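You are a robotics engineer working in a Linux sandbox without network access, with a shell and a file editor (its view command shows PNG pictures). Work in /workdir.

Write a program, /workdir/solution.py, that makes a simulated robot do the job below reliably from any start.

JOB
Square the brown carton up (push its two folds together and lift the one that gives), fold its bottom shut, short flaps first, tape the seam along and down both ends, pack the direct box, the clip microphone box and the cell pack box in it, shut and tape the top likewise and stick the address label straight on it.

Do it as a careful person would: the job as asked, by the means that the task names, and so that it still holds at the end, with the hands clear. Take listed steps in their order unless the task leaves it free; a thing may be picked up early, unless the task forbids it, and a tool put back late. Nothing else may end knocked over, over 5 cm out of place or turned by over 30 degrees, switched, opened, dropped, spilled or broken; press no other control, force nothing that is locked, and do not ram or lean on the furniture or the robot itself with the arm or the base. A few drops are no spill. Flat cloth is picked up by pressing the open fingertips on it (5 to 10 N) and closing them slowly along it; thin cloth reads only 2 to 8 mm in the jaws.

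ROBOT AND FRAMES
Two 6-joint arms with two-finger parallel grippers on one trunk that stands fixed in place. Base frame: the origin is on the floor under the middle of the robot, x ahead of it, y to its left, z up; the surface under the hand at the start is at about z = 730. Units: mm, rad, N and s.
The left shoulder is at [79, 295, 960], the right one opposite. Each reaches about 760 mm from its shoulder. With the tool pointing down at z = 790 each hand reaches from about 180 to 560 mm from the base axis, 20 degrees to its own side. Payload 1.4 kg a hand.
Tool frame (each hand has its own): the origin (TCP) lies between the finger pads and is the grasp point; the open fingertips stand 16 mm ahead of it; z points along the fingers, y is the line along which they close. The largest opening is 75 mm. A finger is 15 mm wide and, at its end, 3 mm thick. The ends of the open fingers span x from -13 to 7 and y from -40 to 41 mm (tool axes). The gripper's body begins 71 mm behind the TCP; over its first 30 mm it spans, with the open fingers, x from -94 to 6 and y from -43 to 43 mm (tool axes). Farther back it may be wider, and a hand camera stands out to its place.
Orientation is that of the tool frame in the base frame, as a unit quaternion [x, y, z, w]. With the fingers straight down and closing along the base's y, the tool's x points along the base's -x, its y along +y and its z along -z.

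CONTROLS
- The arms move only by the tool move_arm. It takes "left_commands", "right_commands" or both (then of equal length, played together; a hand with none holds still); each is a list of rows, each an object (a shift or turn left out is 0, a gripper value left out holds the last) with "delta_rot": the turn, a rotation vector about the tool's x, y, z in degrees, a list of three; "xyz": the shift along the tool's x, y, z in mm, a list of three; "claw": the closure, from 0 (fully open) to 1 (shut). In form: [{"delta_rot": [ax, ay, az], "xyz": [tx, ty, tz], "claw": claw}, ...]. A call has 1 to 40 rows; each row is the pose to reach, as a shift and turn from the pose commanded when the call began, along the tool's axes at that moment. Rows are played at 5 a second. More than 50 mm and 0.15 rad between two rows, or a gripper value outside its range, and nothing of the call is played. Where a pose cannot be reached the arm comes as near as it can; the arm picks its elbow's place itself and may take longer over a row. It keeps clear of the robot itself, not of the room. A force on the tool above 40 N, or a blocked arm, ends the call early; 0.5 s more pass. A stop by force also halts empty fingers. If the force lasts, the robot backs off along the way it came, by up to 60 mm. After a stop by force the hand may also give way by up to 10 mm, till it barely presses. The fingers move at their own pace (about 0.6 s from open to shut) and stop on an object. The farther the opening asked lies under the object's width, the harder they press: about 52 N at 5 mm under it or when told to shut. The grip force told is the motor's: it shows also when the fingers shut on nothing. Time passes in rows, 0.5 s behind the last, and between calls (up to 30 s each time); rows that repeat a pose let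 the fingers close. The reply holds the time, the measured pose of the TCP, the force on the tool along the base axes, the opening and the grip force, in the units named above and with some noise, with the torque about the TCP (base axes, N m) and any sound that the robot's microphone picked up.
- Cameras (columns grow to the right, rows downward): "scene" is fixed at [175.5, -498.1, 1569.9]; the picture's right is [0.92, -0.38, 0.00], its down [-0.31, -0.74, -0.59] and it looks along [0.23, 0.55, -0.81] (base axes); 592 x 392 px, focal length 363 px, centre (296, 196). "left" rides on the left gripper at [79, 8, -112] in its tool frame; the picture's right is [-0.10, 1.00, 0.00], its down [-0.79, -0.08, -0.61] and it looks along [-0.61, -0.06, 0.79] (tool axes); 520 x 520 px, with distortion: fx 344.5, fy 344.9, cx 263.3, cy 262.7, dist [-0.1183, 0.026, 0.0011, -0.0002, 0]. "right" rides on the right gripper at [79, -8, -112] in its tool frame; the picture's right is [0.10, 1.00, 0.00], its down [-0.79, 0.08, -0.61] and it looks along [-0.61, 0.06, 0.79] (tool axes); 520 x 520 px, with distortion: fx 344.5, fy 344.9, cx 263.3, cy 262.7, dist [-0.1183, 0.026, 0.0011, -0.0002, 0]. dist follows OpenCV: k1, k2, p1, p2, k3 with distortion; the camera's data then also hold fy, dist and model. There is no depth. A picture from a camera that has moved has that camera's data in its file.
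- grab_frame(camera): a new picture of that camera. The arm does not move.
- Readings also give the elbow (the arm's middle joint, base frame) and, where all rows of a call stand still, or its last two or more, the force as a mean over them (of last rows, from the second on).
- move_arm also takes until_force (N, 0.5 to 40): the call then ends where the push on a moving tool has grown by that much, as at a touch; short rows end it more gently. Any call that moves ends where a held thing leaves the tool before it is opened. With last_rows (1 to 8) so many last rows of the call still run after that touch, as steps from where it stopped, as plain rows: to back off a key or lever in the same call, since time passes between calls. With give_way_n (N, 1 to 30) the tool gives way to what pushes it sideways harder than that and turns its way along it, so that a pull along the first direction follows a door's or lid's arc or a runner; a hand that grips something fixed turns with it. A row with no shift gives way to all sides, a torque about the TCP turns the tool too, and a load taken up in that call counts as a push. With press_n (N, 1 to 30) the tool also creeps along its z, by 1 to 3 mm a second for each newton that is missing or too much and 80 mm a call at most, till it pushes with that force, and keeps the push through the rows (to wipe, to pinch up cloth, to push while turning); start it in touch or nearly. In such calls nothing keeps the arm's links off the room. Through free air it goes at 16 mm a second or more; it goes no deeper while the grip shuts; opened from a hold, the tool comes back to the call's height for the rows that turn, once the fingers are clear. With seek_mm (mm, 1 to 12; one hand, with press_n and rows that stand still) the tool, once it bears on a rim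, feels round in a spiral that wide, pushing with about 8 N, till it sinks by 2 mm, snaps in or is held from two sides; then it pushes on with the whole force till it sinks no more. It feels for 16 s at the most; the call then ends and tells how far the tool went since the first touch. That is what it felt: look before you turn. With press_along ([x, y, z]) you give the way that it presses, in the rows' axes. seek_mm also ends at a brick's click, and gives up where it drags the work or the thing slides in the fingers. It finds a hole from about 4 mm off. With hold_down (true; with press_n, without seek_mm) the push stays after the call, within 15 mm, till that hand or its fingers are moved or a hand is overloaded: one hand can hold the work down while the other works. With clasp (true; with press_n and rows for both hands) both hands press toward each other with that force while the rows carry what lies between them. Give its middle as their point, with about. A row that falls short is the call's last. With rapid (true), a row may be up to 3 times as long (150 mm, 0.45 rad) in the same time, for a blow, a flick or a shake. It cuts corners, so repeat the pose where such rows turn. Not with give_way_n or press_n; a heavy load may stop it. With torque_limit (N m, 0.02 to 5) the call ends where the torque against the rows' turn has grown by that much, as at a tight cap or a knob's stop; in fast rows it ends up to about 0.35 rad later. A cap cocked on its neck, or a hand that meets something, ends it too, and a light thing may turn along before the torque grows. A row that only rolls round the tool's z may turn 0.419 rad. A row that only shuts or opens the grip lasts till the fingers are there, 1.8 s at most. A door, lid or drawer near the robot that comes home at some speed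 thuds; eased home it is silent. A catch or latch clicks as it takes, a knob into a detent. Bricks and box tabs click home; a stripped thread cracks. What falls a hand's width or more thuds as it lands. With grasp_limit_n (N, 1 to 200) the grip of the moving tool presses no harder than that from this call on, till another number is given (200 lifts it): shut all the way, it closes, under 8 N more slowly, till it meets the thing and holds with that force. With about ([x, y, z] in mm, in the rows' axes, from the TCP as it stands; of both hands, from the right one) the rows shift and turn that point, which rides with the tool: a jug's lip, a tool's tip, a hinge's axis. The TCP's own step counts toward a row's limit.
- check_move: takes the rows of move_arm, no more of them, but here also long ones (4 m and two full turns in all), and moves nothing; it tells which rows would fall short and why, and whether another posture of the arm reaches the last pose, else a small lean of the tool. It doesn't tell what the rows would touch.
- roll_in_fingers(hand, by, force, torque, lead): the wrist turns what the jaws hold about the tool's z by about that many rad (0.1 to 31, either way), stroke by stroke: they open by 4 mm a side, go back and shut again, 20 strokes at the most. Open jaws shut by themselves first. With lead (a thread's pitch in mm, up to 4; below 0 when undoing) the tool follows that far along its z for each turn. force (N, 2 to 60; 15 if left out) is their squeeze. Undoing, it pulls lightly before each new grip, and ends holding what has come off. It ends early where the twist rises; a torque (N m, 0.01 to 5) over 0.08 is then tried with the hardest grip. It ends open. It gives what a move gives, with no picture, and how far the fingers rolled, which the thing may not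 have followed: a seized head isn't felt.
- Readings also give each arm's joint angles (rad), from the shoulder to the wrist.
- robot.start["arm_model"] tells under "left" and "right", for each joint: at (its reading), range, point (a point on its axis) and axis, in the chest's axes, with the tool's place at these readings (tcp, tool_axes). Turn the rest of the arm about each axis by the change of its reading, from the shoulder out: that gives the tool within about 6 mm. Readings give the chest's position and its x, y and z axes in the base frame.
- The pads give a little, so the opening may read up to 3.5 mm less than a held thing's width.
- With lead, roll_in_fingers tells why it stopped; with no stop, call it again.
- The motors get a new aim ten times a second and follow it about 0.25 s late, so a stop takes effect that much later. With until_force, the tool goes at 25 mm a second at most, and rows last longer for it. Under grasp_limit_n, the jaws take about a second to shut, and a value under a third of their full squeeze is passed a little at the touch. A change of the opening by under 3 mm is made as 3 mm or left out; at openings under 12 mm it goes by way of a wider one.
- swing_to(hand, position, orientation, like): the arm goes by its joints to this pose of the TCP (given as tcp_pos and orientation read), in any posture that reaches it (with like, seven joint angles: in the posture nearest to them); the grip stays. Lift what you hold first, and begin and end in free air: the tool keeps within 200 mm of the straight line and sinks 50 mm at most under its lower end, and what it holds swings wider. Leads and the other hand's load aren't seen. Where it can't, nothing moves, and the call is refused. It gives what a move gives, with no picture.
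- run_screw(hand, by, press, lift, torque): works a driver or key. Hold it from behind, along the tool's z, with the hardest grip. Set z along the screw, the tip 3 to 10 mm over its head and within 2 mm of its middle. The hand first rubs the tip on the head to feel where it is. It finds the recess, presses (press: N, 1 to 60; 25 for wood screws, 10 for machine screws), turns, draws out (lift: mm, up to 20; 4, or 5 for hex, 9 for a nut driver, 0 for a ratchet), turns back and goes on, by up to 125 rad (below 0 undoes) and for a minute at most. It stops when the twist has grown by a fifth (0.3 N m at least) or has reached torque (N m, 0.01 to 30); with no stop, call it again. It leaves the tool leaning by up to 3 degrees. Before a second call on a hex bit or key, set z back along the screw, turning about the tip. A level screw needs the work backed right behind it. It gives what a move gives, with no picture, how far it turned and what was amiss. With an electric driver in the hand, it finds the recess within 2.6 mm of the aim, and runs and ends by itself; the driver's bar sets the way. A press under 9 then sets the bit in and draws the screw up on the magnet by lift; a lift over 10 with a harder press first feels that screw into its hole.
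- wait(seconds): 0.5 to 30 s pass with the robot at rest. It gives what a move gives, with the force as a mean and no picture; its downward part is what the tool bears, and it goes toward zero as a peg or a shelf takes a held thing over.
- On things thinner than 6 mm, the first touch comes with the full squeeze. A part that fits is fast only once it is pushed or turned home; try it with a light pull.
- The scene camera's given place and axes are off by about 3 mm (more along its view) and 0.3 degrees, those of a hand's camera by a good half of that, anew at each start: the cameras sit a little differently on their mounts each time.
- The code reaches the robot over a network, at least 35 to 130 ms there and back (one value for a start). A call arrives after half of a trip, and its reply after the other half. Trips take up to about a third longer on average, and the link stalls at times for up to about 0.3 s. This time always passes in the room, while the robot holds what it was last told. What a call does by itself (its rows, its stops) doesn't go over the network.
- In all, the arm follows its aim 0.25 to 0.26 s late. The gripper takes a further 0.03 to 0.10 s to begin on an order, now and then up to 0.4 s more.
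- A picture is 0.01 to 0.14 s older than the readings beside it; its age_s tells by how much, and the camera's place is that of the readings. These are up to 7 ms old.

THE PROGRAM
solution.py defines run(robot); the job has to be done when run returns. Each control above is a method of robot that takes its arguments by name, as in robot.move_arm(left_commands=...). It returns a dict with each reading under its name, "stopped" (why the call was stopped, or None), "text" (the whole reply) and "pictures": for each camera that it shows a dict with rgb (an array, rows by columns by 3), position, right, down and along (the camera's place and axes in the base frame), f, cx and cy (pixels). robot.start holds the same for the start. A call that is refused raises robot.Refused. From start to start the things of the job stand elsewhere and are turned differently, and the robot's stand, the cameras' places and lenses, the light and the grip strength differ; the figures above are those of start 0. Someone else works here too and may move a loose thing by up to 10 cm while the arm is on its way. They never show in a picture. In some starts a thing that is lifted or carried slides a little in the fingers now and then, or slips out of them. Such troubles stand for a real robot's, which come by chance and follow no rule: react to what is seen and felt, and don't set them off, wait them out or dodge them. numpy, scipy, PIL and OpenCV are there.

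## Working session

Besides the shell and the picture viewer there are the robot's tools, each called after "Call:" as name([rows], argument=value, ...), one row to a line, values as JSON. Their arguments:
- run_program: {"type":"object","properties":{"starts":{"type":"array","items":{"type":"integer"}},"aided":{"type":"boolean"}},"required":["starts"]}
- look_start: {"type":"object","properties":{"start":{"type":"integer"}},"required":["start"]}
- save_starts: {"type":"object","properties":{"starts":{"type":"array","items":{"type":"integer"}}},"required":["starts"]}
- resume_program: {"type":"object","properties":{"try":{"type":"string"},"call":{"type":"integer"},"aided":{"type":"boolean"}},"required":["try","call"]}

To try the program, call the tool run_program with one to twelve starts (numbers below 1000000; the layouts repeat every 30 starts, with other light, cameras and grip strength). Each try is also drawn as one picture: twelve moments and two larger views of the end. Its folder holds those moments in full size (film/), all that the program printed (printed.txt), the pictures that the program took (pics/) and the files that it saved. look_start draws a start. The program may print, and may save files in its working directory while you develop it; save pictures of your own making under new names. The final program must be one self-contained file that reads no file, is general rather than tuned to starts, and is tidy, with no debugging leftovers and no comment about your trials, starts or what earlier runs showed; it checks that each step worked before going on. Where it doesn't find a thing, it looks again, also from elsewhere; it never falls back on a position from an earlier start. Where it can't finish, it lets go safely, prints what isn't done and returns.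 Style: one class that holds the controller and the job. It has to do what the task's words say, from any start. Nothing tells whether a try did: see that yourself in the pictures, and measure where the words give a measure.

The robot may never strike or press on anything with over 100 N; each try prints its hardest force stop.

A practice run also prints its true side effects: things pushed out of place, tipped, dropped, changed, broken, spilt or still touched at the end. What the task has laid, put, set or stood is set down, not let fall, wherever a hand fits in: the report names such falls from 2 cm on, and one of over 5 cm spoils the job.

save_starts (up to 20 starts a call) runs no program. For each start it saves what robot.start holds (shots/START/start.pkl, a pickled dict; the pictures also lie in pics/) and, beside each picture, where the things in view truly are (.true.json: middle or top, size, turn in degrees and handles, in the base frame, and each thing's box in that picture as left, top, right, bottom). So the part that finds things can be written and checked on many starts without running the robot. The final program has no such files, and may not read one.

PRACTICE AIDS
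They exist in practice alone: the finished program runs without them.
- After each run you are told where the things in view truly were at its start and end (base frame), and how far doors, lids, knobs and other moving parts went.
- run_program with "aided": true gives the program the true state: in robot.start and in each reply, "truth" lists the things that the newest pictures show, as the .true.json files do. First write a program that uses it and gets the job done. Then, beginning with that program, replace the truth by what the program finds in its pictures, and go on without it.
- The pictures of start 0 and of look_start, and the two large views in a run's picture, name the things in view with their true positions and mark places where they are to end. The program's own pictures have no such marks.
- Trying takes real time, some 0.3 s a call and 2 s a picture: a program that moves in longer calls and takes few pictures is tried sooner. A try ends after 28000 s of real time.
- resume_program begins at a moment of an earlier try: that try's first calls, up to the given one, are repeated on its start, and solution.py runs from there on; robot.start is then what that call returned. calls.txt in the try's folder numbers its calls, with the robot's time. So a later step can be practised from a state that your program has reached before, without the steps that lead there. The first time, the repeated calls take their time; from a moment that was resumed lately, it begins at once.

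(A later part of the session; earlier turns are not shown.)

```bash
cd /workdir; cat src/c_vision.py src/a_pictures.py src/i_work.py
```

```text
    # --------------------------------------------------------------------------------------------- seeing

    def picture(self, camera):
        return self.view_of(camera, self.robot.grab_frame(camera=camera)['pictures'][camera])

    def view_of(self, camera, shot):
        """A picture without distortion, balanced on the grey of the table, and all that tells where it was taken."""
        rgb, f, c = shot['rgb'], vec(shot['f'], shot.get('fy', shot['f'])), vec(shot['cx'], shot['cy'])
        if 'dist' in shot:
            rgb = cv2.undistort(rgb, np.array([[f[0], 0, c[0]], [0, f[1], c[1]], [0, 0, 1]]), vec(*shot['dist']))
        given = vec(*shot['position']), np.array([shot['right'], shot['down'], shot['along']]).T
        view = SimpleNamespace(camera=camera, f=f, c=c, given=given, tints={}, hidden=np.zeros(rgb.shape[:2], np.uint8),
                               joints={hand: self.joints(hand) for hand in HANDS},
                               widths={hand: self.reply[hand + '_width'] for hand in HANDS})
        self.place_camera(view)
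        self.mask_robot(view)
        rgb = cv2.GaussianBlur(rgb.astype(np.float32), (0, 0), 0.6)
        rows, columns = np.nonzero(view.hidden[::4, ::4] == 0)
        rays = np.c_[(4 * np.c_[columns, rows] - c) / f, np.ones(len(rows))] @ view.R.T
        ground = view.p + rays * (view.p[2] - TABLE) / np.maximum(-rays[:, 2:], 1e-3)
        pixels = rgb[4 * rows, 4 * columns] + 1
        weight = np.where((np.abs(ground[:, :2] - (450, -100)) < (220, 520)).all(1), 1, 0.05) * (pixels.min(1) > 55)
        grey = np.ones(3)
        for limit in (0.25, 0.15, 0.08):
            neutral = weight * ((pixels / grey).min(1) > (1 - limit) * (pixels / grey).max(1)) + 1e-9
            grey = np.average(pixels, 0, neutral)
        view.hsv = cv2.cvtColor((rgb / grey).astype(np.float32), cv2.COLOR_RGB2HSV)
        return view

    def place_camera(self, view):
        error, pose = self.error[view.camera][-6:], view.given
        if view.camera in HANDS:
            q = view.joints[view.camera]
            pose = compose(self.forward(view.camera, q)[1:], compose(invert(chain(view.camera, q)[2:]), pose))
        view.p, view.R = compose(pose, (error[3:], turn(error[:3])))

    def mask_robot(self, view):
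        view.hidden[:] = 0
        for hand in HANDS:
            q, half = view.joints[hand], view.widths[hand] / 2
            balls = self.balls(hand, q, 2 * half, load=None)
            _, p, R = self.forward(hand, q)
            for side in (-1, 1):
                finger = [(x, side * y, z) for xs, ys, z in (((7, -10), (half - 1, half + 5), 17),
                                                             ((7, -94), (half - 1, half + 40), -62))
                          for x in xs for y in ys]
                paint(view.hidden, view, p + np.array(finger) @ R.T)
            if hand == view.camera:
                view.hidden[int(view.c[1] + 0.3 * view.f[1]):] = 1
                balls = balls[:9]
            depth = (balls[:, :3] - view.p) @ view.R[:, 2]
            for ball, distance in zip(balls[depth > 30], depth[depth > 30]):
                centre = project(view, ball[:3])
                if np.abs(centre - view.c).max() < 900:
                    radius = (ball[3] + 8) * view.f[0] / distance * np.linalg.norm(ball[:3] - view.p) / distance
                    cv2.circle(view.hidden, tuple(int(v) for v in centre), int(radius), 1, -1)
        view.hidden[:] = cv2.dilate(view.hidden, np.ones((7, 7), np.uint8))

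    def evidence(self, view, thing):
        """The thing's colour in a picture; NaN where the robot or a nearer thing is in the way."""
        hidden = np.zeros_like(view.hidden)
        distance = np.linalg.norm(thing.p - view.p)
        for other in self.things.values():
            for piece in parts_of(other, hidden=True) if other.name != thing.name else []:
                points = corners(piece)
                nearer = np.linalg.norm(piece.centre - view.p) < distance and points[:, 2].max() > thing.p[2]
                if nearer or thing.name == 'table':
                    paint(hidden, view, points)
        hidden = cv2.dilate(hidden, np.ones((3, 3), np.uint8)) | view.hidden
        return np.where(hidden, np.nan, tint(view, thing.colour)[0]).astype(np.float32)

    def search(self, thing, views, low, high, yaws, step):
        """Puts a thing on the table where the pictures best show it, within a range of x, y and added yaw."""
        pieces = parts_of(thing)
        spacing = np.sqrt(sum(np.prod(np.sort(2 * piece.half)[1:]) for piece in pieces) / 70)
        inside = np.vstack([lattice(piece, spacing, 4) for piece in pieces]) - thing.p
        hull = cv2.convexHull(inside[:, :2].astype(np.float32))[:, 0]
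        rim = np.vstack([np.linspace(a, b, 2 + int(np.linalg.norm(a - b) / spacing))[1:]
                         + unit(b - a)[::-1] * (1, -1) * (10 + step) for a, b in zip(hull, np.roll(hull, -1, 0))])
        probes = np.vstack([inside, np.c_[rim, np.full(len(rim), TABLE - thing.p[2])]])
        shares = [self.evidence(view, thing) for view in views]

        def mean_share(points):
            values = np.array([sample(share, project(view, points)) for view, share in zip(views, shares)])
            return np.nansum(values, 0), np.isfinite(values).sum(0)

        places = np.array([(x, y, thing.p[2]) for x in np.arange(low[0], high[0] + 1, step)
                           for y in np.arange(low[1], high[1] + 1, step)])
        taken = self.obstacles(('table', 'leaflet', thing.name))
        free = gaps(np.c_[places, np.full(len(places), 12)][:, None], taken) > 0
        places = places[free] if free.any() and thing.name in BOXES else places
        total, count = mean_share(places[:, None] + inside[::len(inside) // 12 + 1])
        places = places[np.argsort(-total.sum(1) / (count.sum(1) + 3))[:500]]
        scores = []
        for yaw in yaws:
            total, count = mean_share(places[:, None] + probes @ rz(yaw).T)
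            inner, outer = slice(len(inside)), slice(len(inside), None)
            scores.append(total[:, inner].sum(1) / (count[:, inner].sum(1) + 0.15 * len(inside))
                          - 0.6 * (total[:, outer].sum(1) + 1) / (count[:, outer].sum(1) + 3))
        yaw, place = np.unravel_index(np.argmax(scores), np.shape(scores))
        thing.p, thing.R = places[place], rz(yaws[yaw]) @ thing.R
        return np.max(scores)

    def stand(self, thing):
        """Lowers or lifts a thing onto the table."""
        thing.p = thing.p + (TABLE - points_of(thing)[:, 2].min()) * UP

    def fit(self, things, views, reaches, bend=None, calibrate=False, spread=(40, 40, 0, 0, 0, 15)):
        """Moves things till their outlines lie on the edges in the pictures, which are sought within each reach.

        spread tells how far a thing may shift and turn: along the base's axes, or those of the tool that holds it.
        bend tells the same of the carton's angles. With calibrate the errors of arms and cameras are fitted too.
        Each thing is told the share of its visible outline that matches, and the doubt that is left of its pose.
        """
        before = [copy.copy(thing) for thing in things]
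        bend = np.zeros(9) if bend is None else np.asarray(bend, float)
        spreads = [np.r_[spread, bend if thing.shape is not None else []] for thing in things]
        spreads += [ARM_SPREAD, ARM_SPREAD, SCENE_SPREAD] if calibrate else []
        cuts, sigma = np.cumsum([len(s) for s in spreads])[:-1], np.concatenate(spreads)
        x, free = np.zeros(len(sigma)), np.flatnonzero(sigma)
        if calibrate:
            x[cuts[-3]:] = np.concatenate([self.error[camera] for camera in HANDS + ('scene',)]) / sigma[cuts[-3]:]

        def adopt(values):
            values = np.split(values * sigma, cuts)
            for thing, old, change in zip(things, before, values):
                axes = self.pose(thing.holder)[1] if thing.holder else np.eye(3)
                thing.p, thing.R = old.p + axes @ change[:3], turn(axes @ np.radians(change[3:6])) @ old.R
                if thing.shape is not None:
                    thing.shape = old.shape + change[6:]
                    self.stand(thing)
            if calibrate:
                self.error = dict(zip(HANDS + ('scene',), values[-3:]))
                for view in views:
                    self.place_camera(view)

        def misses(values):
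            adopt(values)
            points = [points_of(thing) for thing in things]
            return np.concatenate([np.zeros(0)] + [
                ((project(view, points[k][a] * (1 - share) + points[k][b] * share) - target) * normal).sum(1)
                for k, view, a, b, share, target, normal in matches])

        for reach in reaches:
            matches, visible = [], np.zeros(len(things))
            for (k, thing), view in itertools.product(enumerate(things), views):
                a, b, share, pixel, normal = outline(view, thing, 4 if view.camera == 'scene' else 8)
                if len(a):
                    colour = self.evidence(view, thing)
                    visible[k] += np.isfinite(sample(colour, pixel - 2 * normal) + sample(colour, pixel + 2 * normal)).sum()
                    zoom = np.clip(view.f[0] / np.linalg.norm(thing.p - view.p), 1, 2.5)
                    offset = edge_offsets(colour, tint(view, thing.colour)[1], pixel, normal,
                                          int(reach * zoom) if view.camera in HANDS else max(3, reach // 3))
                    target, good = pixel + offset[:, None] * normal, np.isfinite(offset)
                    matches.append((k, view, a[good], b[good], share[good], target[good], normal[good] / zoom))
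            miss = misses(x)
            slope = np.array([misses(x + 0.01 * np.eye(len(x))[i]) - miss for i in free]).T / 0.01
            change = np.zeros(len(free))
            for scale in np.geomspace(reach / 1.5, max(0.8, reach / 8), 8):
                weighted = slope.T / (1 + ((miss + slope @ change) / scale) ** 2) ** 2 / max(2, reach / 3) ** 2
                information = weighted @ slope + np.eye(len(free))
                change = -np.linalg.solve(information, weighted @ miss + x[free])
            x[free] += change
            miss = misses(x)
        owner = np.concatenate([np.zeros(0)] + [np.full(len(match[2]), match[0]) for match in matches])
        doubt = np.zeros(len(x))
        doubt[free] = np.sqrt(np.diag(np.linalg.inv(information))) * sigma[free]
        for k, (thing, own) in enumerate(zip(things, np.split(doubt, cuts))):
            thing.match = (np.abs(miss[owner == k]) < (3 if thing.holder else 2)).sum() / (visible[k] + 3)
            thing.doubt = np.linalg.norm(own[:6])
            if thing.holder:
                thing.grip = compose(invert(self.pose(thing.holder)), (thing.p, thing.R))

    def fit_best(self, thing, views, starts, **options):
        """Fits a thing from each of some poses, and keeps the fit that matches best."""
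        fits = []
        for p, R in starts:
            fits.append(copy.copy(thing))
            fits[-1].p, fits[-1].R = p, R
            self.fit(fits[-1:], views, (18, 9, 4), **options)
        vars(thing).update(vars(max(fits, key=lambda fitted: fitted.match)))

    def slot_side(self, views):
        """Above 0 if the flat carton's upper flaps part on the side where they should."""
        carton, darkness = self.things['carton'], np.zeros(2)
        for view, (k, x) in itertools.product(views, enumerate((30, -30))):
            strip = np.array([[(x + dx, 6, z) for dx in range(-12, 13, 2)] for z in (-110, -90, -70, 70, 90, 110)])
            value = self.shown(view, view.hsv[..., 2], carton.p + strip @ carton.R.T)
            darkness[k] += np.nansum(np.maximum(0.85 - value.min(1) / np.median(value, 1), 0))
        return darkness[0] - darkness[1]

    def recognise(self, views):
        """Finds all things in the survey's pictures, and with them the errors of the arms and cameras."""
        scene = [view for view in views if view.camera == 'scene']
        carton = new_thing('carton', 'brown', [], 0, np.r_[2.0, np.zeros(8)])
        carton.R = ON_ITS_FRONT
        self.stand(carton)
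        wanted = [(carton, 180, 10, 15), (new_thing('gun', 'gun', GUN, 29, extra=GUN_NOSE), 360, 10, 12)]
        wanted += [(new_thing(name, colour, [part((0, 0, 0), size / 2)], size[2] / 2), 180, 15, 8)
                   for name, (colour, size) in BOXES.items()]

        def find(thing, period, turn_step, step, pictures, least):
            if self.search(thing, pictures, (200, -750), (900, 480), np.arange(0, period, turn_step), step) > least:
                self.things[thing.name] = thing

        self.things, self.unseen = {}, []
        for entry in wanted:
            find(*entry, scene, 0.45)
        if 'carton' not in self.things:
            find(*wanted[0], views, 0)
        self.fit(list(self.things.values()), scene, (24, 12, 6))
        self.fit(list(self.things.values()), views, (48, 36, 24, 12), calibrate=True, spread=(5, 5, 0, 0, 0, 3))
        for view in views:
            self.mask_robot(view)
        for entry in wanted:
            if entry[0].name not in self.things or entry[0].match < 0.55:
                find(*entry, views, 0.2)
        if self.slot_side(views) < 0:
            carton.R = rz(180) @ carton.R
        self.fit(list(self.things.values()), views, (12, 6, 4, 3), calibrate=True)
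        self.find_fittings(views)

    def find_feeder(self, views, low, high):
        """Finds the feeder where it was or within a range of x and y, and the side on which the label leaves it."""
        feeder = self.things.setdefault('feeder', new_thing('feeder', 'dark', FEEDER, 37.5, extra=FEEDER_LIP))
        former = feeder.p, feeder.R
        self.search(feeder, views, low, high, np.arange(0, 90, 10), 12)
        self.fit_best(feeder, views, [former] + [(feeder.p, rz(yaw) @ feeder.R) for yaw in range(0, 180, 10)])
        sides = [rz(yaw) @ feeder.R for yaw in range(0, 360, 90)]
        feeder.R = max(sides, key=lambda R: self.label_brightness(views, R))
        self.fit([feeder], views, (9, 6, 4))

    def find_fittings(self, views):
        """Finds the feeder, the leaflet and the table's near left corner."""
        self.find_feeder(views, (250, -600), (950, 500))
        leaflet = new_thing('leaflet', 'print', LEAFLET, 133, extra=LEAFLET_STAND)
        self.search(leaflet, views, (600, -600), (1050, 200), np.arange(-32, 33, 8), 25)
        self.search(leaflet, views, leaflet.p - 30, leaflet.p + 30, np.arange(-6, 7, 2), 6)
        self.things['leaflet'] = leaflet
        self.table = new_thing('table', 'pale', [part((250, -450, 0), (250, 450, 0.1))], 0)
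        self.search(self.table, views, (100, 200), (450, 750), np.arange(-24, 25, 4), 20)
        self.fit([self.table], views, (36, 18, 9, 4))
        self.unseen = [part(self.table.p + self.table.R @ vec(780, 0, 0), (100, 1500, 900), self.table.R)]

    def shown(self, view, image, points):
< truncated lines 247-283 >
...or x, y in targets[hand]:
                q = self.viewpoints(hand, vec(x, y, TABLE), 280, 450)
                if len(q):
                    novelty = np.linalg.norm((q[:, None] - used) * vec(0.3, 1, 1, 1, 1.5, 0.6), axis=-1).min(1)
                    used.append(q[novelty.argmax()])
                    self.travel(hand, used[-1], hold=3)
                    views.append(self.picture(hand))
            views.append(self.picture('scene'))
            self.rest(hand)
        return views

    def survey(self):
        """Looks the table over, once more if a thing is missing."""
        views = []
        for _ in range(2):
            views += self.survey_views()
            self.recognise(views)
            missing = [name for name in ('carton', 'gun', 'feeder', *BOXES)
                       if name not in self.things or self.things[name].match < 0.35]
            if not missing:
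                return
        raise RuntimeError('not found: ' + ', '.join(missing))

    def cameras_on(self, thing):
        """The cameras that have a thing before them."""
        cameras = ['scene']
        for hand in HANDS:
            place, axes = compose(self.pose(hand), self.mounts[hand])
            local = (points_of(thing) - place) @ axes
            if ((np.abs(local[:, :2]).max(1) < 0.75 * local[:, 2]) & (local[:, 1] < 0.25 * local[:, 2])).mean() > 0.2:
                cameras.append(hand)
        return cameras

    def place(self, thing, views, bend=None, around=130, doubt=3.5):
        """Fits a thing where it was or, failing that, around there; leaves it as it was if it isn't seen well."""
        old = copy.copy(thing)
        if bend is None and thing.shape is not None and thing.shape[SHEAR] > 20:
            bend = [2.5] + [1.5] * 8
        self.fit([thing], views, (18, 9, 4), bend)
        if thing.match < 0.6:
            near = copy.copy(thing)
            vars(thing).update(vars(old))
            span = 180 if around > 200 and thing.name == 'gun' else 90 if around > 200 or thing.name in BOXES else 40
            self.search(thing, views, old.p - around, old.p + around, np.arange(-span, span + 1, 10), 9)
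            self.fit([thing], views, (18, 9, 4), bend)
            if thing.match < near.match + 0.1:
                vars(thing).update(vars(near))
        if thing.match > 0.42 and thing.doubt < doubt:
            return True
        vars(thing).update(vars(old))
        return False

    def glance(self, name, bend=None):
        """Looks for a thing without moving; tells whether it was seen."""
        thing = self.things[name]
        return self.place(thing, [self.picture(camera) for camera in self.cameras_on(thing)], bend)

    def close_view(self, hand, target):
        """A picture of a point by a hand's camera, from the nearest posture that has it in view; or none."""
        q = self.viewpoints(hand, target, 230, 420)
        if not len(q) or self.load(hand):
            return []
        self.travel(hand, q[np.linalg.norm(q - self.aim[hand], axis=1).argmin()], hold=3)
        return [self.picture(hand)]

    def views_around(self, target):
        """Pictures of a point by both hands, and by the scene camera with the arms out of the way."""
        views = []
        for hand in HANDS:
            views += self.close_view(hand, target)
            self.rest(hand)
        return views + [self.picture('scene')]

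    def seek(self, name, bend=None):
        """Finds a thing in pictures from several places, near where it was and then farther around."""
        thing = self.things[name]
        for around in (130, 400):
            if self.place(thing, self.views_around(thing.p), bend, around):
                return thing
        raise RuntimeError(f'the {name} is not to be seen')

    def look(self, name, bend=None):
        """Finds where a thing is now, if possible without moving."""
        return self.things[name] if self.glance(name, bend) else self.seek(name, bend)

    def review(self):
        """Checks in a picture of the scene whether things have been moved."""
        views = [self.picture('scene')]
        for name, thing in self.things.items():
            if name not in ('leaflet', *self.packed) and not thing.holder:
                old = copy.copy(thing)
                seen = self.place(thing, views, doubt=10) and thing.match > 0.55
                if not seen or np.linalg.norm(points_of(thing) - points_of(old), axis=1).mean() < 12:
                    vars(thing).update(vars(old))

    def best_guess(self, guesses, views, bend=None, least=0.5):
        """Seeks each guess at how a thing lies, and gives the index of the best one if it is good; the first counts more."""
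        worth = [guess.match if self.place(guess, views, bend, 260) else 0 for guess in guesses]
        worth[0] *= 1.15
        if max(worth) < least:
            raise RuntimeError(f'the {guesses[0].name} is not to be seen')
        return np.argmax(worth)

    def find_carton(self):
        """Finds the carton after a mishap, in which it may have tipped over or sprung open or shut."""
        carton, (c, Y) = self.things['carton'], self.frame()
        if self.glance('carton') and carton.match > 0.75:
            return
        ways = [(self.turns, carton.shape)]
        if self.turns == LYING:
            ways += [(LYING, np.r_[shear, np.zeros(8)]) for shear in (2, 25, 55, 90)]
        if carton.shape[SHEAR] > 75 and not self.packed:
            ways += [(turns, carton.shape) for turns in (self.turns - 1, self.turns + 1) if LYING <= turns <= UPRIGHT]
        guesses = [self.posed_carton(turns, c, Y, shape) for turns, shape in ways]
        best = self.best_guess(guesses, self.views_around(c), [8] + [6] * 8)
        self.turns, self.things['carton'] = ways[best][0], guesses[best]

    def find_fallen(self, name):
        """Finds a thing that has left the hand; a box may lie on another side now, aslant, or in the carton."""
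        thing = self.things[name]
        guesses = [copy.copy(thing)]
        if name in BOXES:
            half = thing.parts[0].half[[0, 2, 1]]
            guesses.append(new_thing(name, thing.colour, [part((0, 0, 0), half)], half[2]))
            guesses[1].p, guesses[1].R = level(thing.p, guesses[1].p[2]), thing.R
            if self.turns == UPRIGHT and self.in_carton(name):
                self.packed.append(name)
                return
        views = self.views_around(thing.p)
        thing = self.things[name] = guesses[self.best_guess(guesses, views, least=0.4)]
        aslant = copy.copy(thing)
        self.fit([aslant], views, (12, 9, 6, 4), spread=(10, 10, 6, 8, 8, 8))
        if aslant.match > thing.match + 0.08:
            self.things[name] = aslant

    def approach(self, name, poses, width, bend=None):
        """Takes the hands to poses by a thing, and again if it then shows that the thing has been moved."""
        for _ in range(4):
            before = points_of(self.things[name])
            self.gather(poses(), width)
            if not self.glance(name, bend) or np.abs(points_of(self.things[name]) - before).mean() < 6:
                return
        raise RuntimeError(f'the {name} does not stay in its place')


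# --------------------------------------------------------------------------------------------- pictures

# Hue, its tolerance, and the least and most saturation of each colour.
COLOURS = {'brown': (32, 13, 0.19, 0.66), 'orange': (24, 11, 0.49, 2), 'purple': (265, 28, 0.17, 2),
           'green': (137, 40, 0.17, 2), 'blue': (215, 22, 0.3, 2)}


def ramp(x, middle, width):
    return np.clip((x - middle) / width + 0.5, 0, 1)


def project(view, points):
    local = (points - view.p) @ view.R
    return local[..., :2] / np.maximum(local[..., 2:], 1.0) * view.f + view.c


def sample(image, pixels):
    """Image values at pixel places of any shape; NaN outside."""
    flat = np.clip(pixels.reshape(-1, 2), -9, 9999).astype(np.float32)
    rows = np.resize(flat, (len(flat) // 512 + 1, 512, 2))
    values = cv2.remap(image, rows, None, cv2.INTER_LINEAR, borderValue=np.nan)
    return values.ravel()[:len(flat)].reshape(pixels.shape[:-1])


def paint(mask, view, points):
    """Fills the outline of some points; gives the indices of its corners, or none if it is behind the camera."""
    ahead = np.flatnonzero((points - view.p) @ view.R[:, 2] > 12)
    if len(ahead) < min(len(points), max(8, len(points) // 2)):
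        return []
    pixels = project(view, points[ahead]).astype(np.float32)
    hull = cv2.convexHull(pixels, returnPoints=False)[:, 0]
    cv2.fillConvexPoly(mask, (pixels[hull] * 8).round().astype(np.int32), 1, shift=3)
    return ahead[hull]


def tint(view, colour):
    """How much each pixel has a colour, and a measure that falls evenly across that colour's edges."""
    if colour not in view.tints:
        hue, saturation, value = cv2.split(view.hsv)
        if colour in COLOURS:
            middle, span, least, most = COLOURS[colour]
            share = (ramp(span, np.abs(wrap(hue - middle)), 0.4 * span) * ramp(saturation, least, 0.12)
                     * ramp(most, saturation, 0.12))
            view.tints[colour] = share, saturation * np.sqrt(value)
        elif colour == 'gun':
            view.tints[colour] = np.maximum(tint(view, 'orange')[0], tint(view, 'blue')[0]), tint(view, 'blue')[1]
        elif colour == 'dark':
            view.tints[colour] = ramp(0.56, value, 0.15) * ramp(0.4, saturation, 0.1), -value
        elif colour == 'pale':
            view.tints[colour] = ramp(value, 0.6, 0.15) * ramp(0.17, saturation, 0.1), -saturation
        else:
            fine = np.abs(cv2.GaussianBlur(value, (0, 0), 0.8) - cv2.GaussianBlur(value, (0, 0), 2.5))
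            busy = cv2.blur(ramp(fine, 0.035, 0.03), (9, 9) if view.camera == 'scene' else (21, 21))
            view.tints[colour] = ramp(busy, 0.2, 0.3), value
    return view.tints[colour]


def outline(view, thing, spacing=7):
    """Places on a thing's outline: two corners of the thing, the share between them, pixel and outward normal."""
    mask = np.zeros(view.hidden.shape, np.uint8)
    points, edges, first = [], [], 0
    for piece in parts_of(thing):
        points.append(corners(piece))
        hull = paint(mask, view, points[-1])
        edges += [(first + a, first + b) for a, b in zip(hull, np.roll(hull, -1))]
        first += len(points[-1])
    points = np.vstack(points)
    a, b = np.array(edges, int).reshape(-1, 2).T
    along = project(view, points[b]) - project(view, points[a])
    length = np.linalg.norm(along, axis=1)
    counts = np.where(length > 4, np.clip(length / spacing, 1, 80), 0).astype(int)
    edge = np.repeat(np.arange(len(a)), counts)
    share = ((np.arange(len(edge)) - (np.cumsum(counts) - counts)[edge] + 0.5) / counts[edge])[:, None]
    a, b, normal = a[edge], b[edge], along[edge, ::-1] * (1, -1) / length[edge, None]
    pixel = project(view, points[a] * (1 - share) + points[b] * share)
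    keep = sample(mask.astype(np.float32), pixel + 2 * normal) < 0.3
    return a[keep], b[keep], share[keep], pixel[keep], normal[keep]


def edge_offsets(share, level, pixel, normal, reach):
    """How far out along each normal a colour ends; NaN where it does not."""
    k = 2 + reach // 12
    offsets = np.arange(-reach - k, reach + k + 1)
    line = pixel[:, None] + offsets[:, None] * normal[:, None]
    means = np.lib.stride_tricks.sliding_window_view(sample(share, line), k, axis=1).mean(-1)
    drop = np.nan_to_num(means[:, :-k - 1] - means[:, k + 1:])
    best = (drop * (1 - 0.4 * (offsets[k:-k] / reach) ** 2)).argmax(1)
    rows = np.arange(len(pixel))
    near = np.nan_to_num(sample(level, line)[rows[:, None], best[:, None] + k + np.arange(-2, 3)])
    fall = np.maximum(-np.diff(near), 1e-6) ** 2
    found = offsets[best + k] + fall @ np.arange(-1.5, 2) / fall.sum(1) + 0.4
    return np.where(drop[rows, best] > 0.45, found, np.nan)

    # ---------------------------------------------------------------------------------------------- the job

    def prepare(self):
        if not self.stations:
            self.choose_stations()
        self.ready_gun()
        self.park_boxes()

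    def shut_bottom(self):
        self.turn_to(INVERTED)
        self.bring('tape')
        self.shut()

    def finish(self):
        self.let_go()
        self.return_gun()
        self.rest(*HANDS)

    def let_go(self):
        """Takes the hands away from the work and sets down what they hold, but for the sticky label."""
        for hand in HANDS:
            self.anchor(hand)
            thing = self.load(hand)
            if thing and not self.holding(hand, thing.girth):
                self.grip(hand, opening_for(thing.name, thing.girth))
                thing.holder, thing.R = None, rz(bearing(thing.R[:, 0]))
                thing.p = level(thing.p, TABLE + thing.height)
                self.mislaid.add(thing.name)
            elif not thing and self.reply[hand + '_gripper_force'] > 4:
                self.grip(hand, self.reply[hand + '_width'] + 16)
            self.back_off(hand)
        for hand in HANDS:
            if self.load(hand) and self.load(hand).origin:
                self.set_down(hand, self.load(hand).origin)
            self.rest(hand)

    def recover(self):
        """Lets go after a mishap and finds out how things stand."""
        self.let_go()
        if 'carton' in self.things and self.stations:
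            self.find_carton()
            for name in sorted(self.mislaid):
                self.find_fallen(name)
                self.mislaid.remove(name)
            self.review()

    def steps(self):
        return [('find the things', self.survey),
                ('make room', self.prepare),
                ('square the carton', self.square),
                ('shut and tape the bottom', self.shut_bottom),
                ('turn the carton upright', lambda: self.turn_to(UPRIGHT)),
                ('pack the boxes', self.pack),
                ('shut and tape the top', self.shut),
                ('stick the label on', self.label)]

    def attempt(self, name, step):
        """Tries a step a few times; tells whether it got done."""
        for tried in range(8):
            try:
                if tried:
                    self.recover()
                step()
                return True
            except (RuntimeError, self.robot.Refused) as trouble:
                print(f'Trying to {name}: {trouble}.')
        return False

    def work(self):
        steps = self.steps()
        while steps and self.attempt(*steps[0]):
            steps.pop(0)
        if steps:
            self.attempt('let go', self.let_go)
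        if 'gun' in self.homes and not self.attempt('put the tape gun back', self.finish):
            steps.append(('put the tape gun back', self.finish))
        if steps:
            print('Not done: ' + '; '.join(name for name, _ in steps) + '.')
        else:
            print('The carton is packed, shut, taped and labelled.')
```

```bash
cd /workdir; cat dev/dbg.py dev/off.py dev/sc.py dev/t5.py dev/b.py; ls runs/092_start78 | head -5; grep -n "" runs/092_start78/log.txt | sed -n '1,400p' | cut -c1-180 | grep -n -i -E "trouble|in_carton|slip|left the" | head -30
```

```text
# ================================================================ dev only
import os, sys, pickle, base64, zlib, time, traceback
np.set_printoptions(suppress=True, linewidth=200, precision=1)
if os.path.exists('.link'): sys.stdout = open('log.txt', 'w', buffering=1)
KNOWN = {'stops so far', 'stopped', 'text', 't', 'truth', 'pictures', 'chest position', 'chest axes', 'heard'} | {h + k for h in HANDS for k in ('_tcp_pos', '_orientation', '_contact_force', '_wrist_torque', '_width', '_gripper_force', '_joint angles', '_elbow')}
class Dbg(Packer):
    npic = 0; truth = {}; fresh = {}
    def mount(self, hand): return None if STATE else super().mount(hand)
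    def log(self, *a): print(f"[{self.reply['t']:.0f}]", *a)
    def call(self, control, **a):
        r = super().call(control, **a)
        ex = {k: v for k, v in r.items() if k not in KNOWN and 'joints allow' not in k and 'mean force' not in k}
        if r.get('stopped'): self.log('STOP', str(r['stopped'])[:150], [f.name for f in traceback.extract_stack()[-7:-2]])
        elif ex: self.log('EXTRA', str(ex)[:200], [f.name for f in traceback.extract_stack()[-7:-2]])
        return r
    def picture(self, camera):
        r = self.robot.grab_frame(camera=camera); self.npic += 1
        self.fresh = {t['name']: t for t in r.get('truth', [])}; self.truth = {**self.truth, **self.fresh}
        self.seen = {**(self.seen if getattr(self, 'seen_t', 0) == self.reply['t'] else {}), **self.fresh}; self.seen_t = self.reply['t']
        shot = r['pictures'][camera]
        rec = dict(camera=camera, shot={**shot, 'rgb': cv2.imencode('.png', shot['rgb'])[1]}, reply={k: v for k, v in self.reply.items() if k not in ('pictures', 'truth', 'text')}, truth=self.fresh, error=copy.deepcopy(self.error), things=copy.deepcopy(self.things), where=[f.name for f in traceback.extract_stack()[-6:-1]])
        pickle.dump(rec, open(f'v{self.npic:03d}.pkl', 'wb'))
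        v = self.view_of(camera, shot); v.n = self.npic
        return v
    def carton_truth(self, T):
        a = 90
        for n, f in (('left wall', lambda v: v), ('right wall', lambda v: v), ('back wall', lambda v: 180 - v)):
            if 'brown carton ' + n in T: a = f(T['brown carton ' + n]['now'])
        e = vec(-cos(a), sin(a), 0); O = {'front': vec(0, -2, 0), 'back': vec(0, 2, 0), 'left': 2 * np.cross(e, UP), 'right': -2 * np.cross(e, UP)}
        M = []; Q = []; s = f'a{a:.0f}'
        for w, m in {'left': vec(100, 0, 0), 'right': vec(-100, 0, 0), 'front': -70 * e, 'back': 70 * e}.items():
            t = T.get('brown carton' if w == 'front' else f'brown carton {w} wall')
            if t: M.append(m + O[w]); Q.append(t['centre'])
            for end, sg in (('top', 1), ('bottom', -1)):
                t = T.get(f'brown carton {w} {end} flap')
                if t: M.append(m + O[w] + vec(0, 0, sg * (51 if w in ('front', 'back') else 47))); Q.append(t['pivot'])
        for end in ('bottom', 'top'): s += ' ' + end[0] + '/'.join(f"{T[k]['now']:.0f}" if k in T else '?' for k in [f'brown carton {w} {end} flap' for w in ('left', 'right', 'front', 'back')])
        M = np.array(M); Q = np.array(Q, float)
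        if len(M) < 3: return None, None, s
        R = Rotation.align_vectors(Q - Q.mean(0), M - M.mean(0))[0].as_matrix(); return Q.mean(0) - R @ M.mean(0), R, s
    def versus(self, thing):
        T = self.seen; o = f'{fmt(thing.p)}'
        if thing.name == 'carton':
            p, R, s = self.carton_truth(T); o += f" y{bearing(thing.R[:, 0]) - 90:.0f} s{thing.shape[0]:.0f}"
            if p is not None: o += f" e{fmt(thing.p - p)}{fmt(np.degrees(turn_between(np.eye(3), thing.R @ R.T)))} {s}"
        elif NAMES.get(thing.name, thing.name) in T:
            t = T[NAMES.get(thing.name, thing.name)]; o += f" e{fmt(thing.p - t['centre'])}"
            if not thing.holder: o += f" {wrap(bearing(thing.R[:, 0]) - t['yaw'], 180):.0f} tilt{t.get('tilt')}"
        return o
    def place(self, thing, views, *a, **k):
        old = thing.p; r = super().place(thing, views, *a, **k)
        if VERBOSE or (not r and len(views) > 1) or (r and thing.name == 'carton') or np.linalg.norm(thing.p - old) > 5:
            self.log(' see', thing.name[:6], ','.join(f'{v.camera[0]}{v.n}' for v in views), 'ok' if r else 'NO', f'm{thing.match:.2f} d{thing.doubt:.1f}', self.versus(thing))
        return r
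    def check_grip(self, hand):
        t = self.load(hand); old = t.grip; super().check_grip(hand)
        p, R = compose(t.grip, invert(old)); self.log(' grip', t.name[:6], f'v{self.npic} m{t.match:.2f} d{t.doubt:.1f} by{fmt(t.grip[0] - old[0])} {np.degrees(np.linalg.norm(turn_between(np.eye(3), R))):.0f}deg', self.versus(t))
    def roll(self, *stages):
        for st in stages:
            n = len(self.sounds); super().roll(st)
            if not ROLL: continue
            (c, Y), g = self.frame(), self.things['gun']; T = {t['name']: t for t in self.reply.get('truth', [])}; o = ''
            p, R, s = self.carton_truth(T); t = T.get('blue tape gun')
            if t and p is not None:
                a = unit(np.array(t['centre']) - t['handles'][0]); b = g.R @ unit(vec(93.5, 17.8, 0))
                r = t['centre'] + turn(np.cross(b, a)) @ g.R @ ROLLER; Yt = rz(bearing(R[:, 0]) - 90)
                o = f'true{fmt((r - p) @ Yt - 54 * UP)} C{fmt(p)}y{bearing(Yt[:, 0]):.0f} {s[s.find(" ") + 1:]}'
            self.log('  roll', st[:2], fmt((g.p + g.R @ ROLLER - c) @ Y - 54 * UP), o, ''.join(self.sounds[n:])[:30])
    def in_carton(self, name):
        r = super().in_carton(name); self.log(' in_carton', name, r, self.versus(self.things[name])); return r
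    def lagging(self, *a):
        r = super().lagging(*a); self.log(f' lag {r:.1f}'); return r
    def checkpoint(self, name):
        s = {k: v for k, v in vars(self).items() if k not in ('robot', 'reply', 'truth', 'fresh', 'seen') and not callable(v)}
        pickle.dump(dict(t=self.reply['t'], state=s), open(f'ck_{name}.pkl', 'wb'))
    def attempt(self, name, step):
        names = [n for n, _ in self.steps()] + ['put the tape gun back']
        if name in names:
            k = names.index(name)
            if k < self.first: return True
            if k >= LAST: raise SystemExit
            self.first = k; self.checkpoint(k); self.log('==', k, name, f'cpu{time.process_time():.0f}')
        def run():
            try: step()
            except RuntimeError as e:
                self.log('TROUBLE', e, [f.name for f in traceback.extract_tb(e.__traceback__)[1:]]); self.troubles += 1
                self.picture('scene')
                if self.troubles > TROUBLES: raise SystemExit
                raise
        return super().attempt(name, run)
    first = 0; troubles = 0; seen = {}
NAMES = {'gun': 'blue tape gun', 'feeder': 'label feeder', 'label': 'address label'}
VERBOSE = False; ROLL = False; LAST = 99; TROUBLES = 0
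def fmt(v): return '(' + ' '.join(f'{x:.0f}'.replace('-0', '0') if abs(x) < .5 else f'{x:.0f}' for x in v) + ')'
def traced(name):
    def f(self, *a, **k):
        if name in 'tape tip_by_flap tip_by_clasp pack_box fold_short_flaps fold_long_flaps'.split(): self.checkpoint(f"t{self.reply['t']:.0f}")
        self.log(name, *[x if isinstance(x, str) else fmt(x[0]) for x in a if isinstance(x, str) or (isinstance(x, tuple) and len(x) == 2 and name != 'take')])
        return getattr(Packer, name)(self, *a, **k)
    setattr(Dbg, name, f)
for n in 'drag pick_label lay_label take set_down raise_fold tip_by_flap tip_by_clasp slide fold_short_flaps fold_long_flaps bend_flaps_out tape pack_box lay_tape recover views_around'.split(): traced(n)
def main(robot):
    d = Dbg(robot)
    if STATE: vars(d).update(pickle.loads(zlib.decompress(base64.b64decode(STATE)))['state']); d.troubles = 0; [vars(t).setdefault(k, v) for n, t in d.things.items() for k, v in vars(new_thing(n, t.colour, t.parts, t.p[2] - TABLE)).items()]
    else: pickle.dump(dict(robot.start), open('start.pkl', 'wb'))
    return d
# offline helpers: load the source and saved views
import sys,glob,pickle,cv2,numpy as np,time,copy
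sys.path.insert(0,'/workdir/dev')
from vv import load,show
exec(compile(''.join(open(f).read() for f in sorted(glob.glob('/workdir/src/*.py'))),'/workdir/job_all.py','exec'))
open('/workdir/job_all.py','w').write(''.join(open(f).read() for f in sorted(glob.glob('/workdir/src/*.py'))))
np.set_printoptions(suppress=True,linewidth=200,precision=1)
def packer(R):
    class Rb: start=pickle.load(open(sorted(glob.glob(R+'/start.pkl') or glob.glob('/workdir/runs/*_'+R.split('_')[-1]+'/start.pkl'))[-1],'rb'))
    return Packer(Rb)
def views(P,R,N):
    V=[];T={}
    for n in N:
        r=load(R,n); P.reply=r['reply']; v=P.view_of(r['camera'],r['shot']); v.n=n; v.rec=r; V.append(v); T.update(r['truth'])
    return V,T
def draw(P,v,things=None,colour=None):
    im=cv2.cvtColor(v.hsv,cv2.COLOR_HSV2BGR); im=np.clip(im*170,0,255)
    if colour: im=.3*im+tint(v,colour)[0][...,None]*170
    im[v.hidden>0]=im[v.hidden>0]*.6+(60,0,0); im=cv2.resize(im.astype('u1'),None,fx=2,fy=2)
    for t in (things if things is not None else list(P.things.values())+([P.table] if P.table else [])):
        for p in outline(v,t,4)[3]: cv2.circle(im,tuple(int(a) for a in (p*2+.5)*8),8,(0,0,255),-1,shift=3)
    return im
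NAMES={'gun':'blue tape gun','feeder':'label feeder','leaflet':'carton leaflet',**{n:n for n in BOXES}}
def carton_truth(T):
    a=90
    for n,f in(('left wall',lambda v:v),('right wall',lambda v:v),('back wall',lambda v:180-v)):
        if 'brown carton '+n in T: a=f(T['brown carton '+n]['now'])
    e=vec(-cos(a),sin(a),0); W={'front':-70*e,'back':70*e,'left':vec(100,0,0),'right':vec(-100,0,0)}; M=[];Q=[]
    for w,m in W.items():
        t=T.get('brown carton' if w=='front' else f'brown carton {w} wall')
        if t: M.append(m+{'front':vec(0,-2,0),'back':vec(0,2,0),'left':2*np.cross(e,UP),'right':-2*np.cross(e,UP)}[w]); Q.append(t['centre'])
        for end,sg in(('top',1),('bottom',-1)):
            t=T.get(f'brown carton {w} {end} flap')
            if t: M.append(m+{'front':vec(0,-2,0),'back':vec(0,2,0),'left':2*np.cross(e,UP),'right':-2*np.cross(e,UP)}[w]+vec(0,0,sg*(51 if w in('front','back') else 47))); Q.append(t['pivot'])
    M=np.array(M);Q=np.array(Q,float)
    if len(M)<3: return None
    R=Rotation.align_vectors(Q-Q.mean(0),M-M.mean(0))[0].as_matrix(); return Q.mean(0)-R@M.mean(0),R,a
def upgrade(P):
    for n,t in P.things.items():
        for k,v in vars(new_thing(n,t.colour,t.parts,t.p[2]-TABLE)).items(): vars(t).setdefault(k,v)
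    return P
def state(R,K):
    P=packer(R); vars(P).update(pickle.load(open(f'{R}/ck_{K}.pkl','rb'))['state']); return upgrade(P)
def surveyed(n):
    R=f'/workdir/runs/S_start{n}'; P=packer(R); P.error,P.things,P.table,T=pickle.load(open(R+'/survey.pkl','rb')); P.unseen=[part(P.table.p+P.table.R@vec(780,0,0),(100,1500,900),P.table.R)]
    P.aim={h:P.resting(h) for h in HANDS}; return upgrade(P)
def eases(P,st,x,y,a):
    keys,cartons=P.rehearsal(st,vec(x,y,TABLE),rz(a))
    return f'{x} {y} {a} '+' '.join(h[0]+','.join(f'{min(e,30):.0f}'.replace('30','.').replace('-100','X') for e in P.ease(h,poses,w,('table','carton','gun',*BOXES),l)) for h,poses,w,l in keys)+f" T{P.on_table(vec(x,y,0)[None]):.0f}"
#!/usr/bin/env python3
# sc.py cols RUN:n ... : montage of saved views from several runs (n<0 counts from the end)
from vv import *
ims=[]
for a in sys.argv[2:]:
    r,N=a.split(':'); R=glob.glob('/workdir/runs/'+r.replace('_','_start'))[0]; M=len(glob.glob(R+'/v*.pkl'))
    for n in map(int,N.split(',')):
        n=n if n>0 else M+1+n; ims.append((f"{r.split('_')[1]}:{n}",load(R,n)['shot']['rgb'][:,:,::-1]))
show(ims,int(sys.argv[1]),1400,900)
TROUBLES = 12
def run(robot):
    d = main(robot)
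    try: d.work()
    except SystemExit: pass
    d.log('end', f'cpu{time.process_time():.0f}', {k: fmt(np.r_[v[0][:2], bearing(v[1][:, 0])]) for k, v in d.stations.items()})
    t = d.truth.get('address label'); print(t and {k: t.get(k) for k in ('centre', 'yaw', 'tilt', 'foot_top_z')})
#!/usr/bin/env python3
# b.py final | b.py tN [run stage] : builds solution.py
import sys,glob,base64,zlib,pickle
s=''.join(open(f).read() for f in sorted(glob.glob('/workdir/src/*.py')))
if sys.argv[1]!='final':
    s+=open('/workdir/dev/dbg.py').read()
    st='None'
    if len(sys.argv)>2:
        R=glob.glob('/workdir/runs/'+(sys.argv[2] if '_' in sys.argv[2] else f'{int(sys.argv[2]):03d}_*'))[0]; b=open(f'{R}/ck_{sys.argv[3]}.pkl','rb').read(); t=pickle.loads(b)['t']
        n=[int(l.split()[0]) for l in open(R+'/calls.txt') if l.split()[0].isdigit() and abs(float(l.split()[1])-t)<.06 and 'grab' not in l]
        print(R.split('/')[-1],'call',n); st=repr(base64.b64encode(zlib.compress(b)))
    s+=f'\nSTATE={st}\n'+open(f'/workdir/dev/{sys.argv[1]}.py').read()
open('/workdir/solution.py','w').write(s)
calls.txt
ck_0.pkl
ck_1.pkl
ck_2.pkl
ck_3.pkl
27:27:[277] TROUBLE a move was stopped: stopped in row 15 (right hand): the arm was blocked (hand on something outside); the commanded pose is now the measured one ['square', 'f', 'ra
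90:90:[751] STOP stopped in row 4 (left hand): the held thing left the tool; the commanded pose is now the measured one ['pack_box', 'approach', 'gather', 'travel', 'follow']
91:91:[752] TROUBLE a move was stopped: stopped in row 4 (left hand): the held thing left the tool; the commanded pose is now the measured one ['pack', 'f', 'pack_box', 'approach', 'g
92:92:Trying to pack the boxes: a move was stopped: stopped in row 4 (left hand): the held thing left the tool; the commanded pose is now the measured one.
95:95:[766]  in_carton direct box True (533 252 748) e(39 -21 -0) 8 tilt0
125:125:[1040]  in_carton clip microphone box True (430 12 754) e(-9 2 1) -1 tilt0
132:132:[1073]  in_carton cell pack box False (434 107 752)
133:133:[1073] TROUBLE the cell pack box is not in the carton ['pack', 'f', 'pack_box']
137:137:[1086]  in_carton cell pack box False (434 107 752)
144:144:[1110]  in_carton cell pack box False (434 107 752)
151:151:[1135]  in_carton cell pack box False (434 107 752)
158:158:[1160]  in_carton cell pack box False (434 107 752)
165:165:[1184]  in_carton cell pack box False (434 107 752)
172:172:[1209]  in_carton cell pack box False (434 107 752)
```

```bash
cd /workdir; sed -n '20,32p;84,140p' runs/092_start78/log.txt | cut -c1-230; sed -n '245,285p' src/c_vision.py; grep -n "in_carton" runs/0[89]*/log.txt | wc -l
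```

```text
[200]  see carton s46 ok m0.96 d1.2 (444 -274 736) y14 s2
[200] drag carton
[212]  see carton s47,l48,r49 ok m0.72 d0.6 (442 -274 736) y14 s2 e(-10 3 0)(0 0 0) a2 b0/-0/0/0 t0/-0/0/0
[223]  see carton s50,l51,r52 ok m0.98 d0.3 (449 -146 736) y-2 s2 e(-9 4 0)(0 0 0) a2 b0/-0/0/0 t0/-0/0/0
[223] raise_fold
[229]  see carton s53,l54,r55 ok m0.93 d0.7 (448 -146 736) y-2 s2 e(-10 4 0)(0 0 0) a2 b0/-0/0/0 t0/-0/0/0
[276] STOP stopped in row 15 (right hand): the arm was blocked (hand on something outside); the commanded pose is now the measured one ['square', 'f', 'raise_fold', 'move_both', 'move']
[277] TROUBLE a move was stopped: stopped in row 15 (right hand): the arm was blocked (hand on something outside); the commanded pose is now the measured one ['square', 'f', 'raise_fold', 'move_both', 'move', 'play']
Trying to square the carton: a move was stopped: stopped in row 15 (right hand): the arm was blocked (hand on something outside); the commanded pose is now the measured one.
[277] recover
[290]  see carton s57 ok m0.44 d3.0 (450 -115 786) y-1 s48
[290] views_around
[306]  see carton l58,r59,s60 NO m0.44 d3.0 (448 -120 786) y-2 s48
[717] bend_flaps_out
[724]  see carton s114,l115,r116 ok m0.64 d1.0 (414 49 783) y-2 s86 e(-10 5 1)(0 0 0) a87 b90/90/?/90 t0/0/-1/1
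[738]  see carton s117,l118 ok m0.82 d1.0 (414 51 783) y-3 s86 e(-9 4 1)(0 0 1) a87 b90/?/90/90 t-36/-36/-1/1
[738] pack_box direct box
[738] take left direct box
[749]  grip direct v121 m0.94 d3.1 by(0 0 0) 0deg (439 293 779) e(-8 4 1)
[751] STOP stopped in row 4 (left hand): the held thing left the tool; the commanded pose is now the measured one ['pack_box', 'approach', 'gather', 'travel', 'follow']
[752] TROUBLE a move was stopped: stopped in row 4 (left hand): the held thing left the tool; the commanded pose is now the measured one ['pack', 'f', 'pack_box', 'approach', 'gather', 'travel', 'follow', 'play']
Trying to pack the boxes: a move was stopped: stopped in row 4 (left hand): the held thing left the tool; the commanded pose is now the measured one.
[752] recover
[760]  see carton s123 ok m0.95 d1.8 (413 50 783) y-3 s86
[766]  in_carton direct box True (533 252 748) e(39 -21 -0) 8 tilt0
[766]  see carton s125 ok m0.96 d2.8 (412 50 783) y-2 s87 e(-12 3 1)(0 0 1) a87 b90/?/90/90 t-36/-36/-1/1
[766]  see carton s126 ok m0.94 d2.9 (412 50 783) y-2 s87 e(-12 3 1)(0 0 1) a87 b90/?/90/90 t-36/-36/-1/1
[766]  see clip m s126 ok m0.78 d9.8 (553 259 746) e(-8 3 0) 7 tilt0
[766] drag clip microphone box
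[783] views_around
[804]  see clip m l129,r130,s131 ok m0.73 d1.8 (517 273 746) e(-13 4 0) 0 tilt0
[804] drag clip microphone box
[819] views_around
[838]  see clip m l134,r135,s136 ok m0.95 d1.3 (501 295 746) e(-8 3 0) -0 tilt0
[838] drag clip microphone box
[854] views_around
[877]  see clip m l139,r140,s141 ok m0.70 d1.4 (500 296 746) e(-8 4 0) 0 tilt0
[877] drag clip microphone box
[893] views_around
[913]  see clip m l144,r145,s146 ok m0.87 d1.3 (494 301 746) e(-8 4 0) 0 tilt0
[913] drag clip microphone box
[928] views_around
[946]  see clip m l149,r150,s151 ok m0.95 d1.5 (493 300 746) e(-9 3 0) 0 tilt0
[946] drag clip microphone box
[961] views_around
[980]  see clip m l154,r155,s156 ok m0.95 d1.7 (492 300 746) e(-10 3 0) -0 tilt0
[980] drag clip microphone box
[995] views_around
[1013]  see clip m l159,r160,s161 ok m0.96 d1.3 (493 300 746) e(-9 3 0) -0 tilt0
[1013] pack_box clip microphone box
[1013] take left clip microphone box
[1026]  grip clip m v164 m0.97 d5.0 by(0 0 0) 0deg (494 301 777) e(-9 4 0)
[1030]  see carton s165,l166 ok m0.69 d2.0 (413 50 783) y-3 s87 e(-10 3 1)(0 0 0) a87 b90/90/90/90 t-36/-36/-1/1
[1030]  grip clip m v167 m0.97 d5.1 by(0 0 0) 0deg (430 12 942) e(-9 5 4)
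[1040]  in_carton clip microphone box True (430 12 754) e(-9 2 1) -1 tilt0
[1040] pack_box cell pack box
[1040] take left cell pack box
[1046]  see cell p s169,l170 NO m0.97 d1.1 (321 288 744) e(417 1 730) 0 tilt180
[1054]  grip cell p v172 m0.00 d25.7 by(0 0 0) 0deg (320 289 776) e(416 2 761)
[1062]  see carton s173,l174 ok m0.71 d1.0 (413 48 783) y-4 s87 e(-11 1 1)(0 0 -1) a87 b90/90/90/90 t-36/-36/-1/1
[1062]  grip cell p v176 m0.00 d25.7 by(0 0 0) 0deg (431 111 938) e(527 -176 923)
[1073]  in_carton cell pack box False (434 107 752)
[1073] TROUBLE the cell pack box is not in the carton ['pack', 'f', 'pack_box']
Trying to pack the boxes: the cell pack box is not in the carton.
[1073] recover
[1080]  see carton s179 ok m0.96 d1.8 (413 49 783) y-3 s87
[1086]  in_carton cell pack box False (434 107 752)
[1086] views_around
[1102]  see cell p l181,r182,s183 NO m0.00 d25.7 (434 107 752)
[1102]  see cell p l181,r182,s183 NO m0.00 dinf (434 107 756)

    def shown(self, view, image, points):
        """The values that an image made from a picture has at some points; NaN where the robot is in the way."""
        return sample(np.where(view.hidden, np.nan, image).astype(np.float32), project(view, points))

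    def label_brightness(self, views, R):
        """How bright the place is where the label lies on a feeder that has these axes; 0 if it is hidden."""
        points = self.things['feeder'].p + lattice(part(LABEL_ON_FEEDER + (0, 5, 0), (20, 21, 0)), 6) @ R.T
        values = np.concatenate([self.shown(view, view.hsv[..., 2], points) for view in views])
        return np.nanmedian(values) if np.isfinite(values).sum() > 15 else 0

    def mount(self, hand):
        """Pose of a hand's camera in its tool frame."""
        shot = self.robot.start['pictures'][hand]
        axes = np.array([shot['right'], shot['down'], shot['along']]).T
        return compose(invert(chain(hand, self.joints(hand))[2:]), (vec(*shot['position']), axes))

    def viewpoints(self, hand, target, near, far, count=600):
        """Free postures from which a hand's camera sees a point beside its fingers."""
        place, axes = self.mounts[hand]
        heading, pitch, lean, roll, distance = self.random.uniform(
            (-35, -10, -35, -90, near), (35, 85, 35, 90, far), (count, 5)).T
        R = rz(bearing(target - SHOULDER[hand]) + heading) @ ry(-pitch) @ rx(lean) @ rz(roll) @ DOWN
        ray = R @ axes @ unit(vec(0, -0.36, 1))
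        q = self.inverse(hand, (target - ray * distance[:, None] - R @ place, R))
        q = q[(slack(q) > 8) & (ray[:, 2] < -0.45)]
        return q[(self.clearance(hand, q) > 28) & (self.apart(hand, q) > 70)] if len(q) else q

    def survey_views(self):
        """Pictures of the whole table from postures that differ as much as possible."""
        targets = {'left': [(400, 350), (600, 200), (400, 150), (620, 0), (450, 0), (350, -100), (500, -150),
                            (400, -200), (450, -80)],
                   'right': [(420, -520), (520, -450), (680, -300), (400, -350), (330, -220), (520, -220),
                             (420, -150), (660, -80), (450, -30)]}
        self.rest(*HANDS)
        views = [self.picture('scene')]
        for hand in HANDS:
            used = [self.aim[hand]]
            for x, y in targets[hand]:
                q = self.viewpoints(hand, vec(x, y, TABLE), 280, 450)
                if len(q):
106
```

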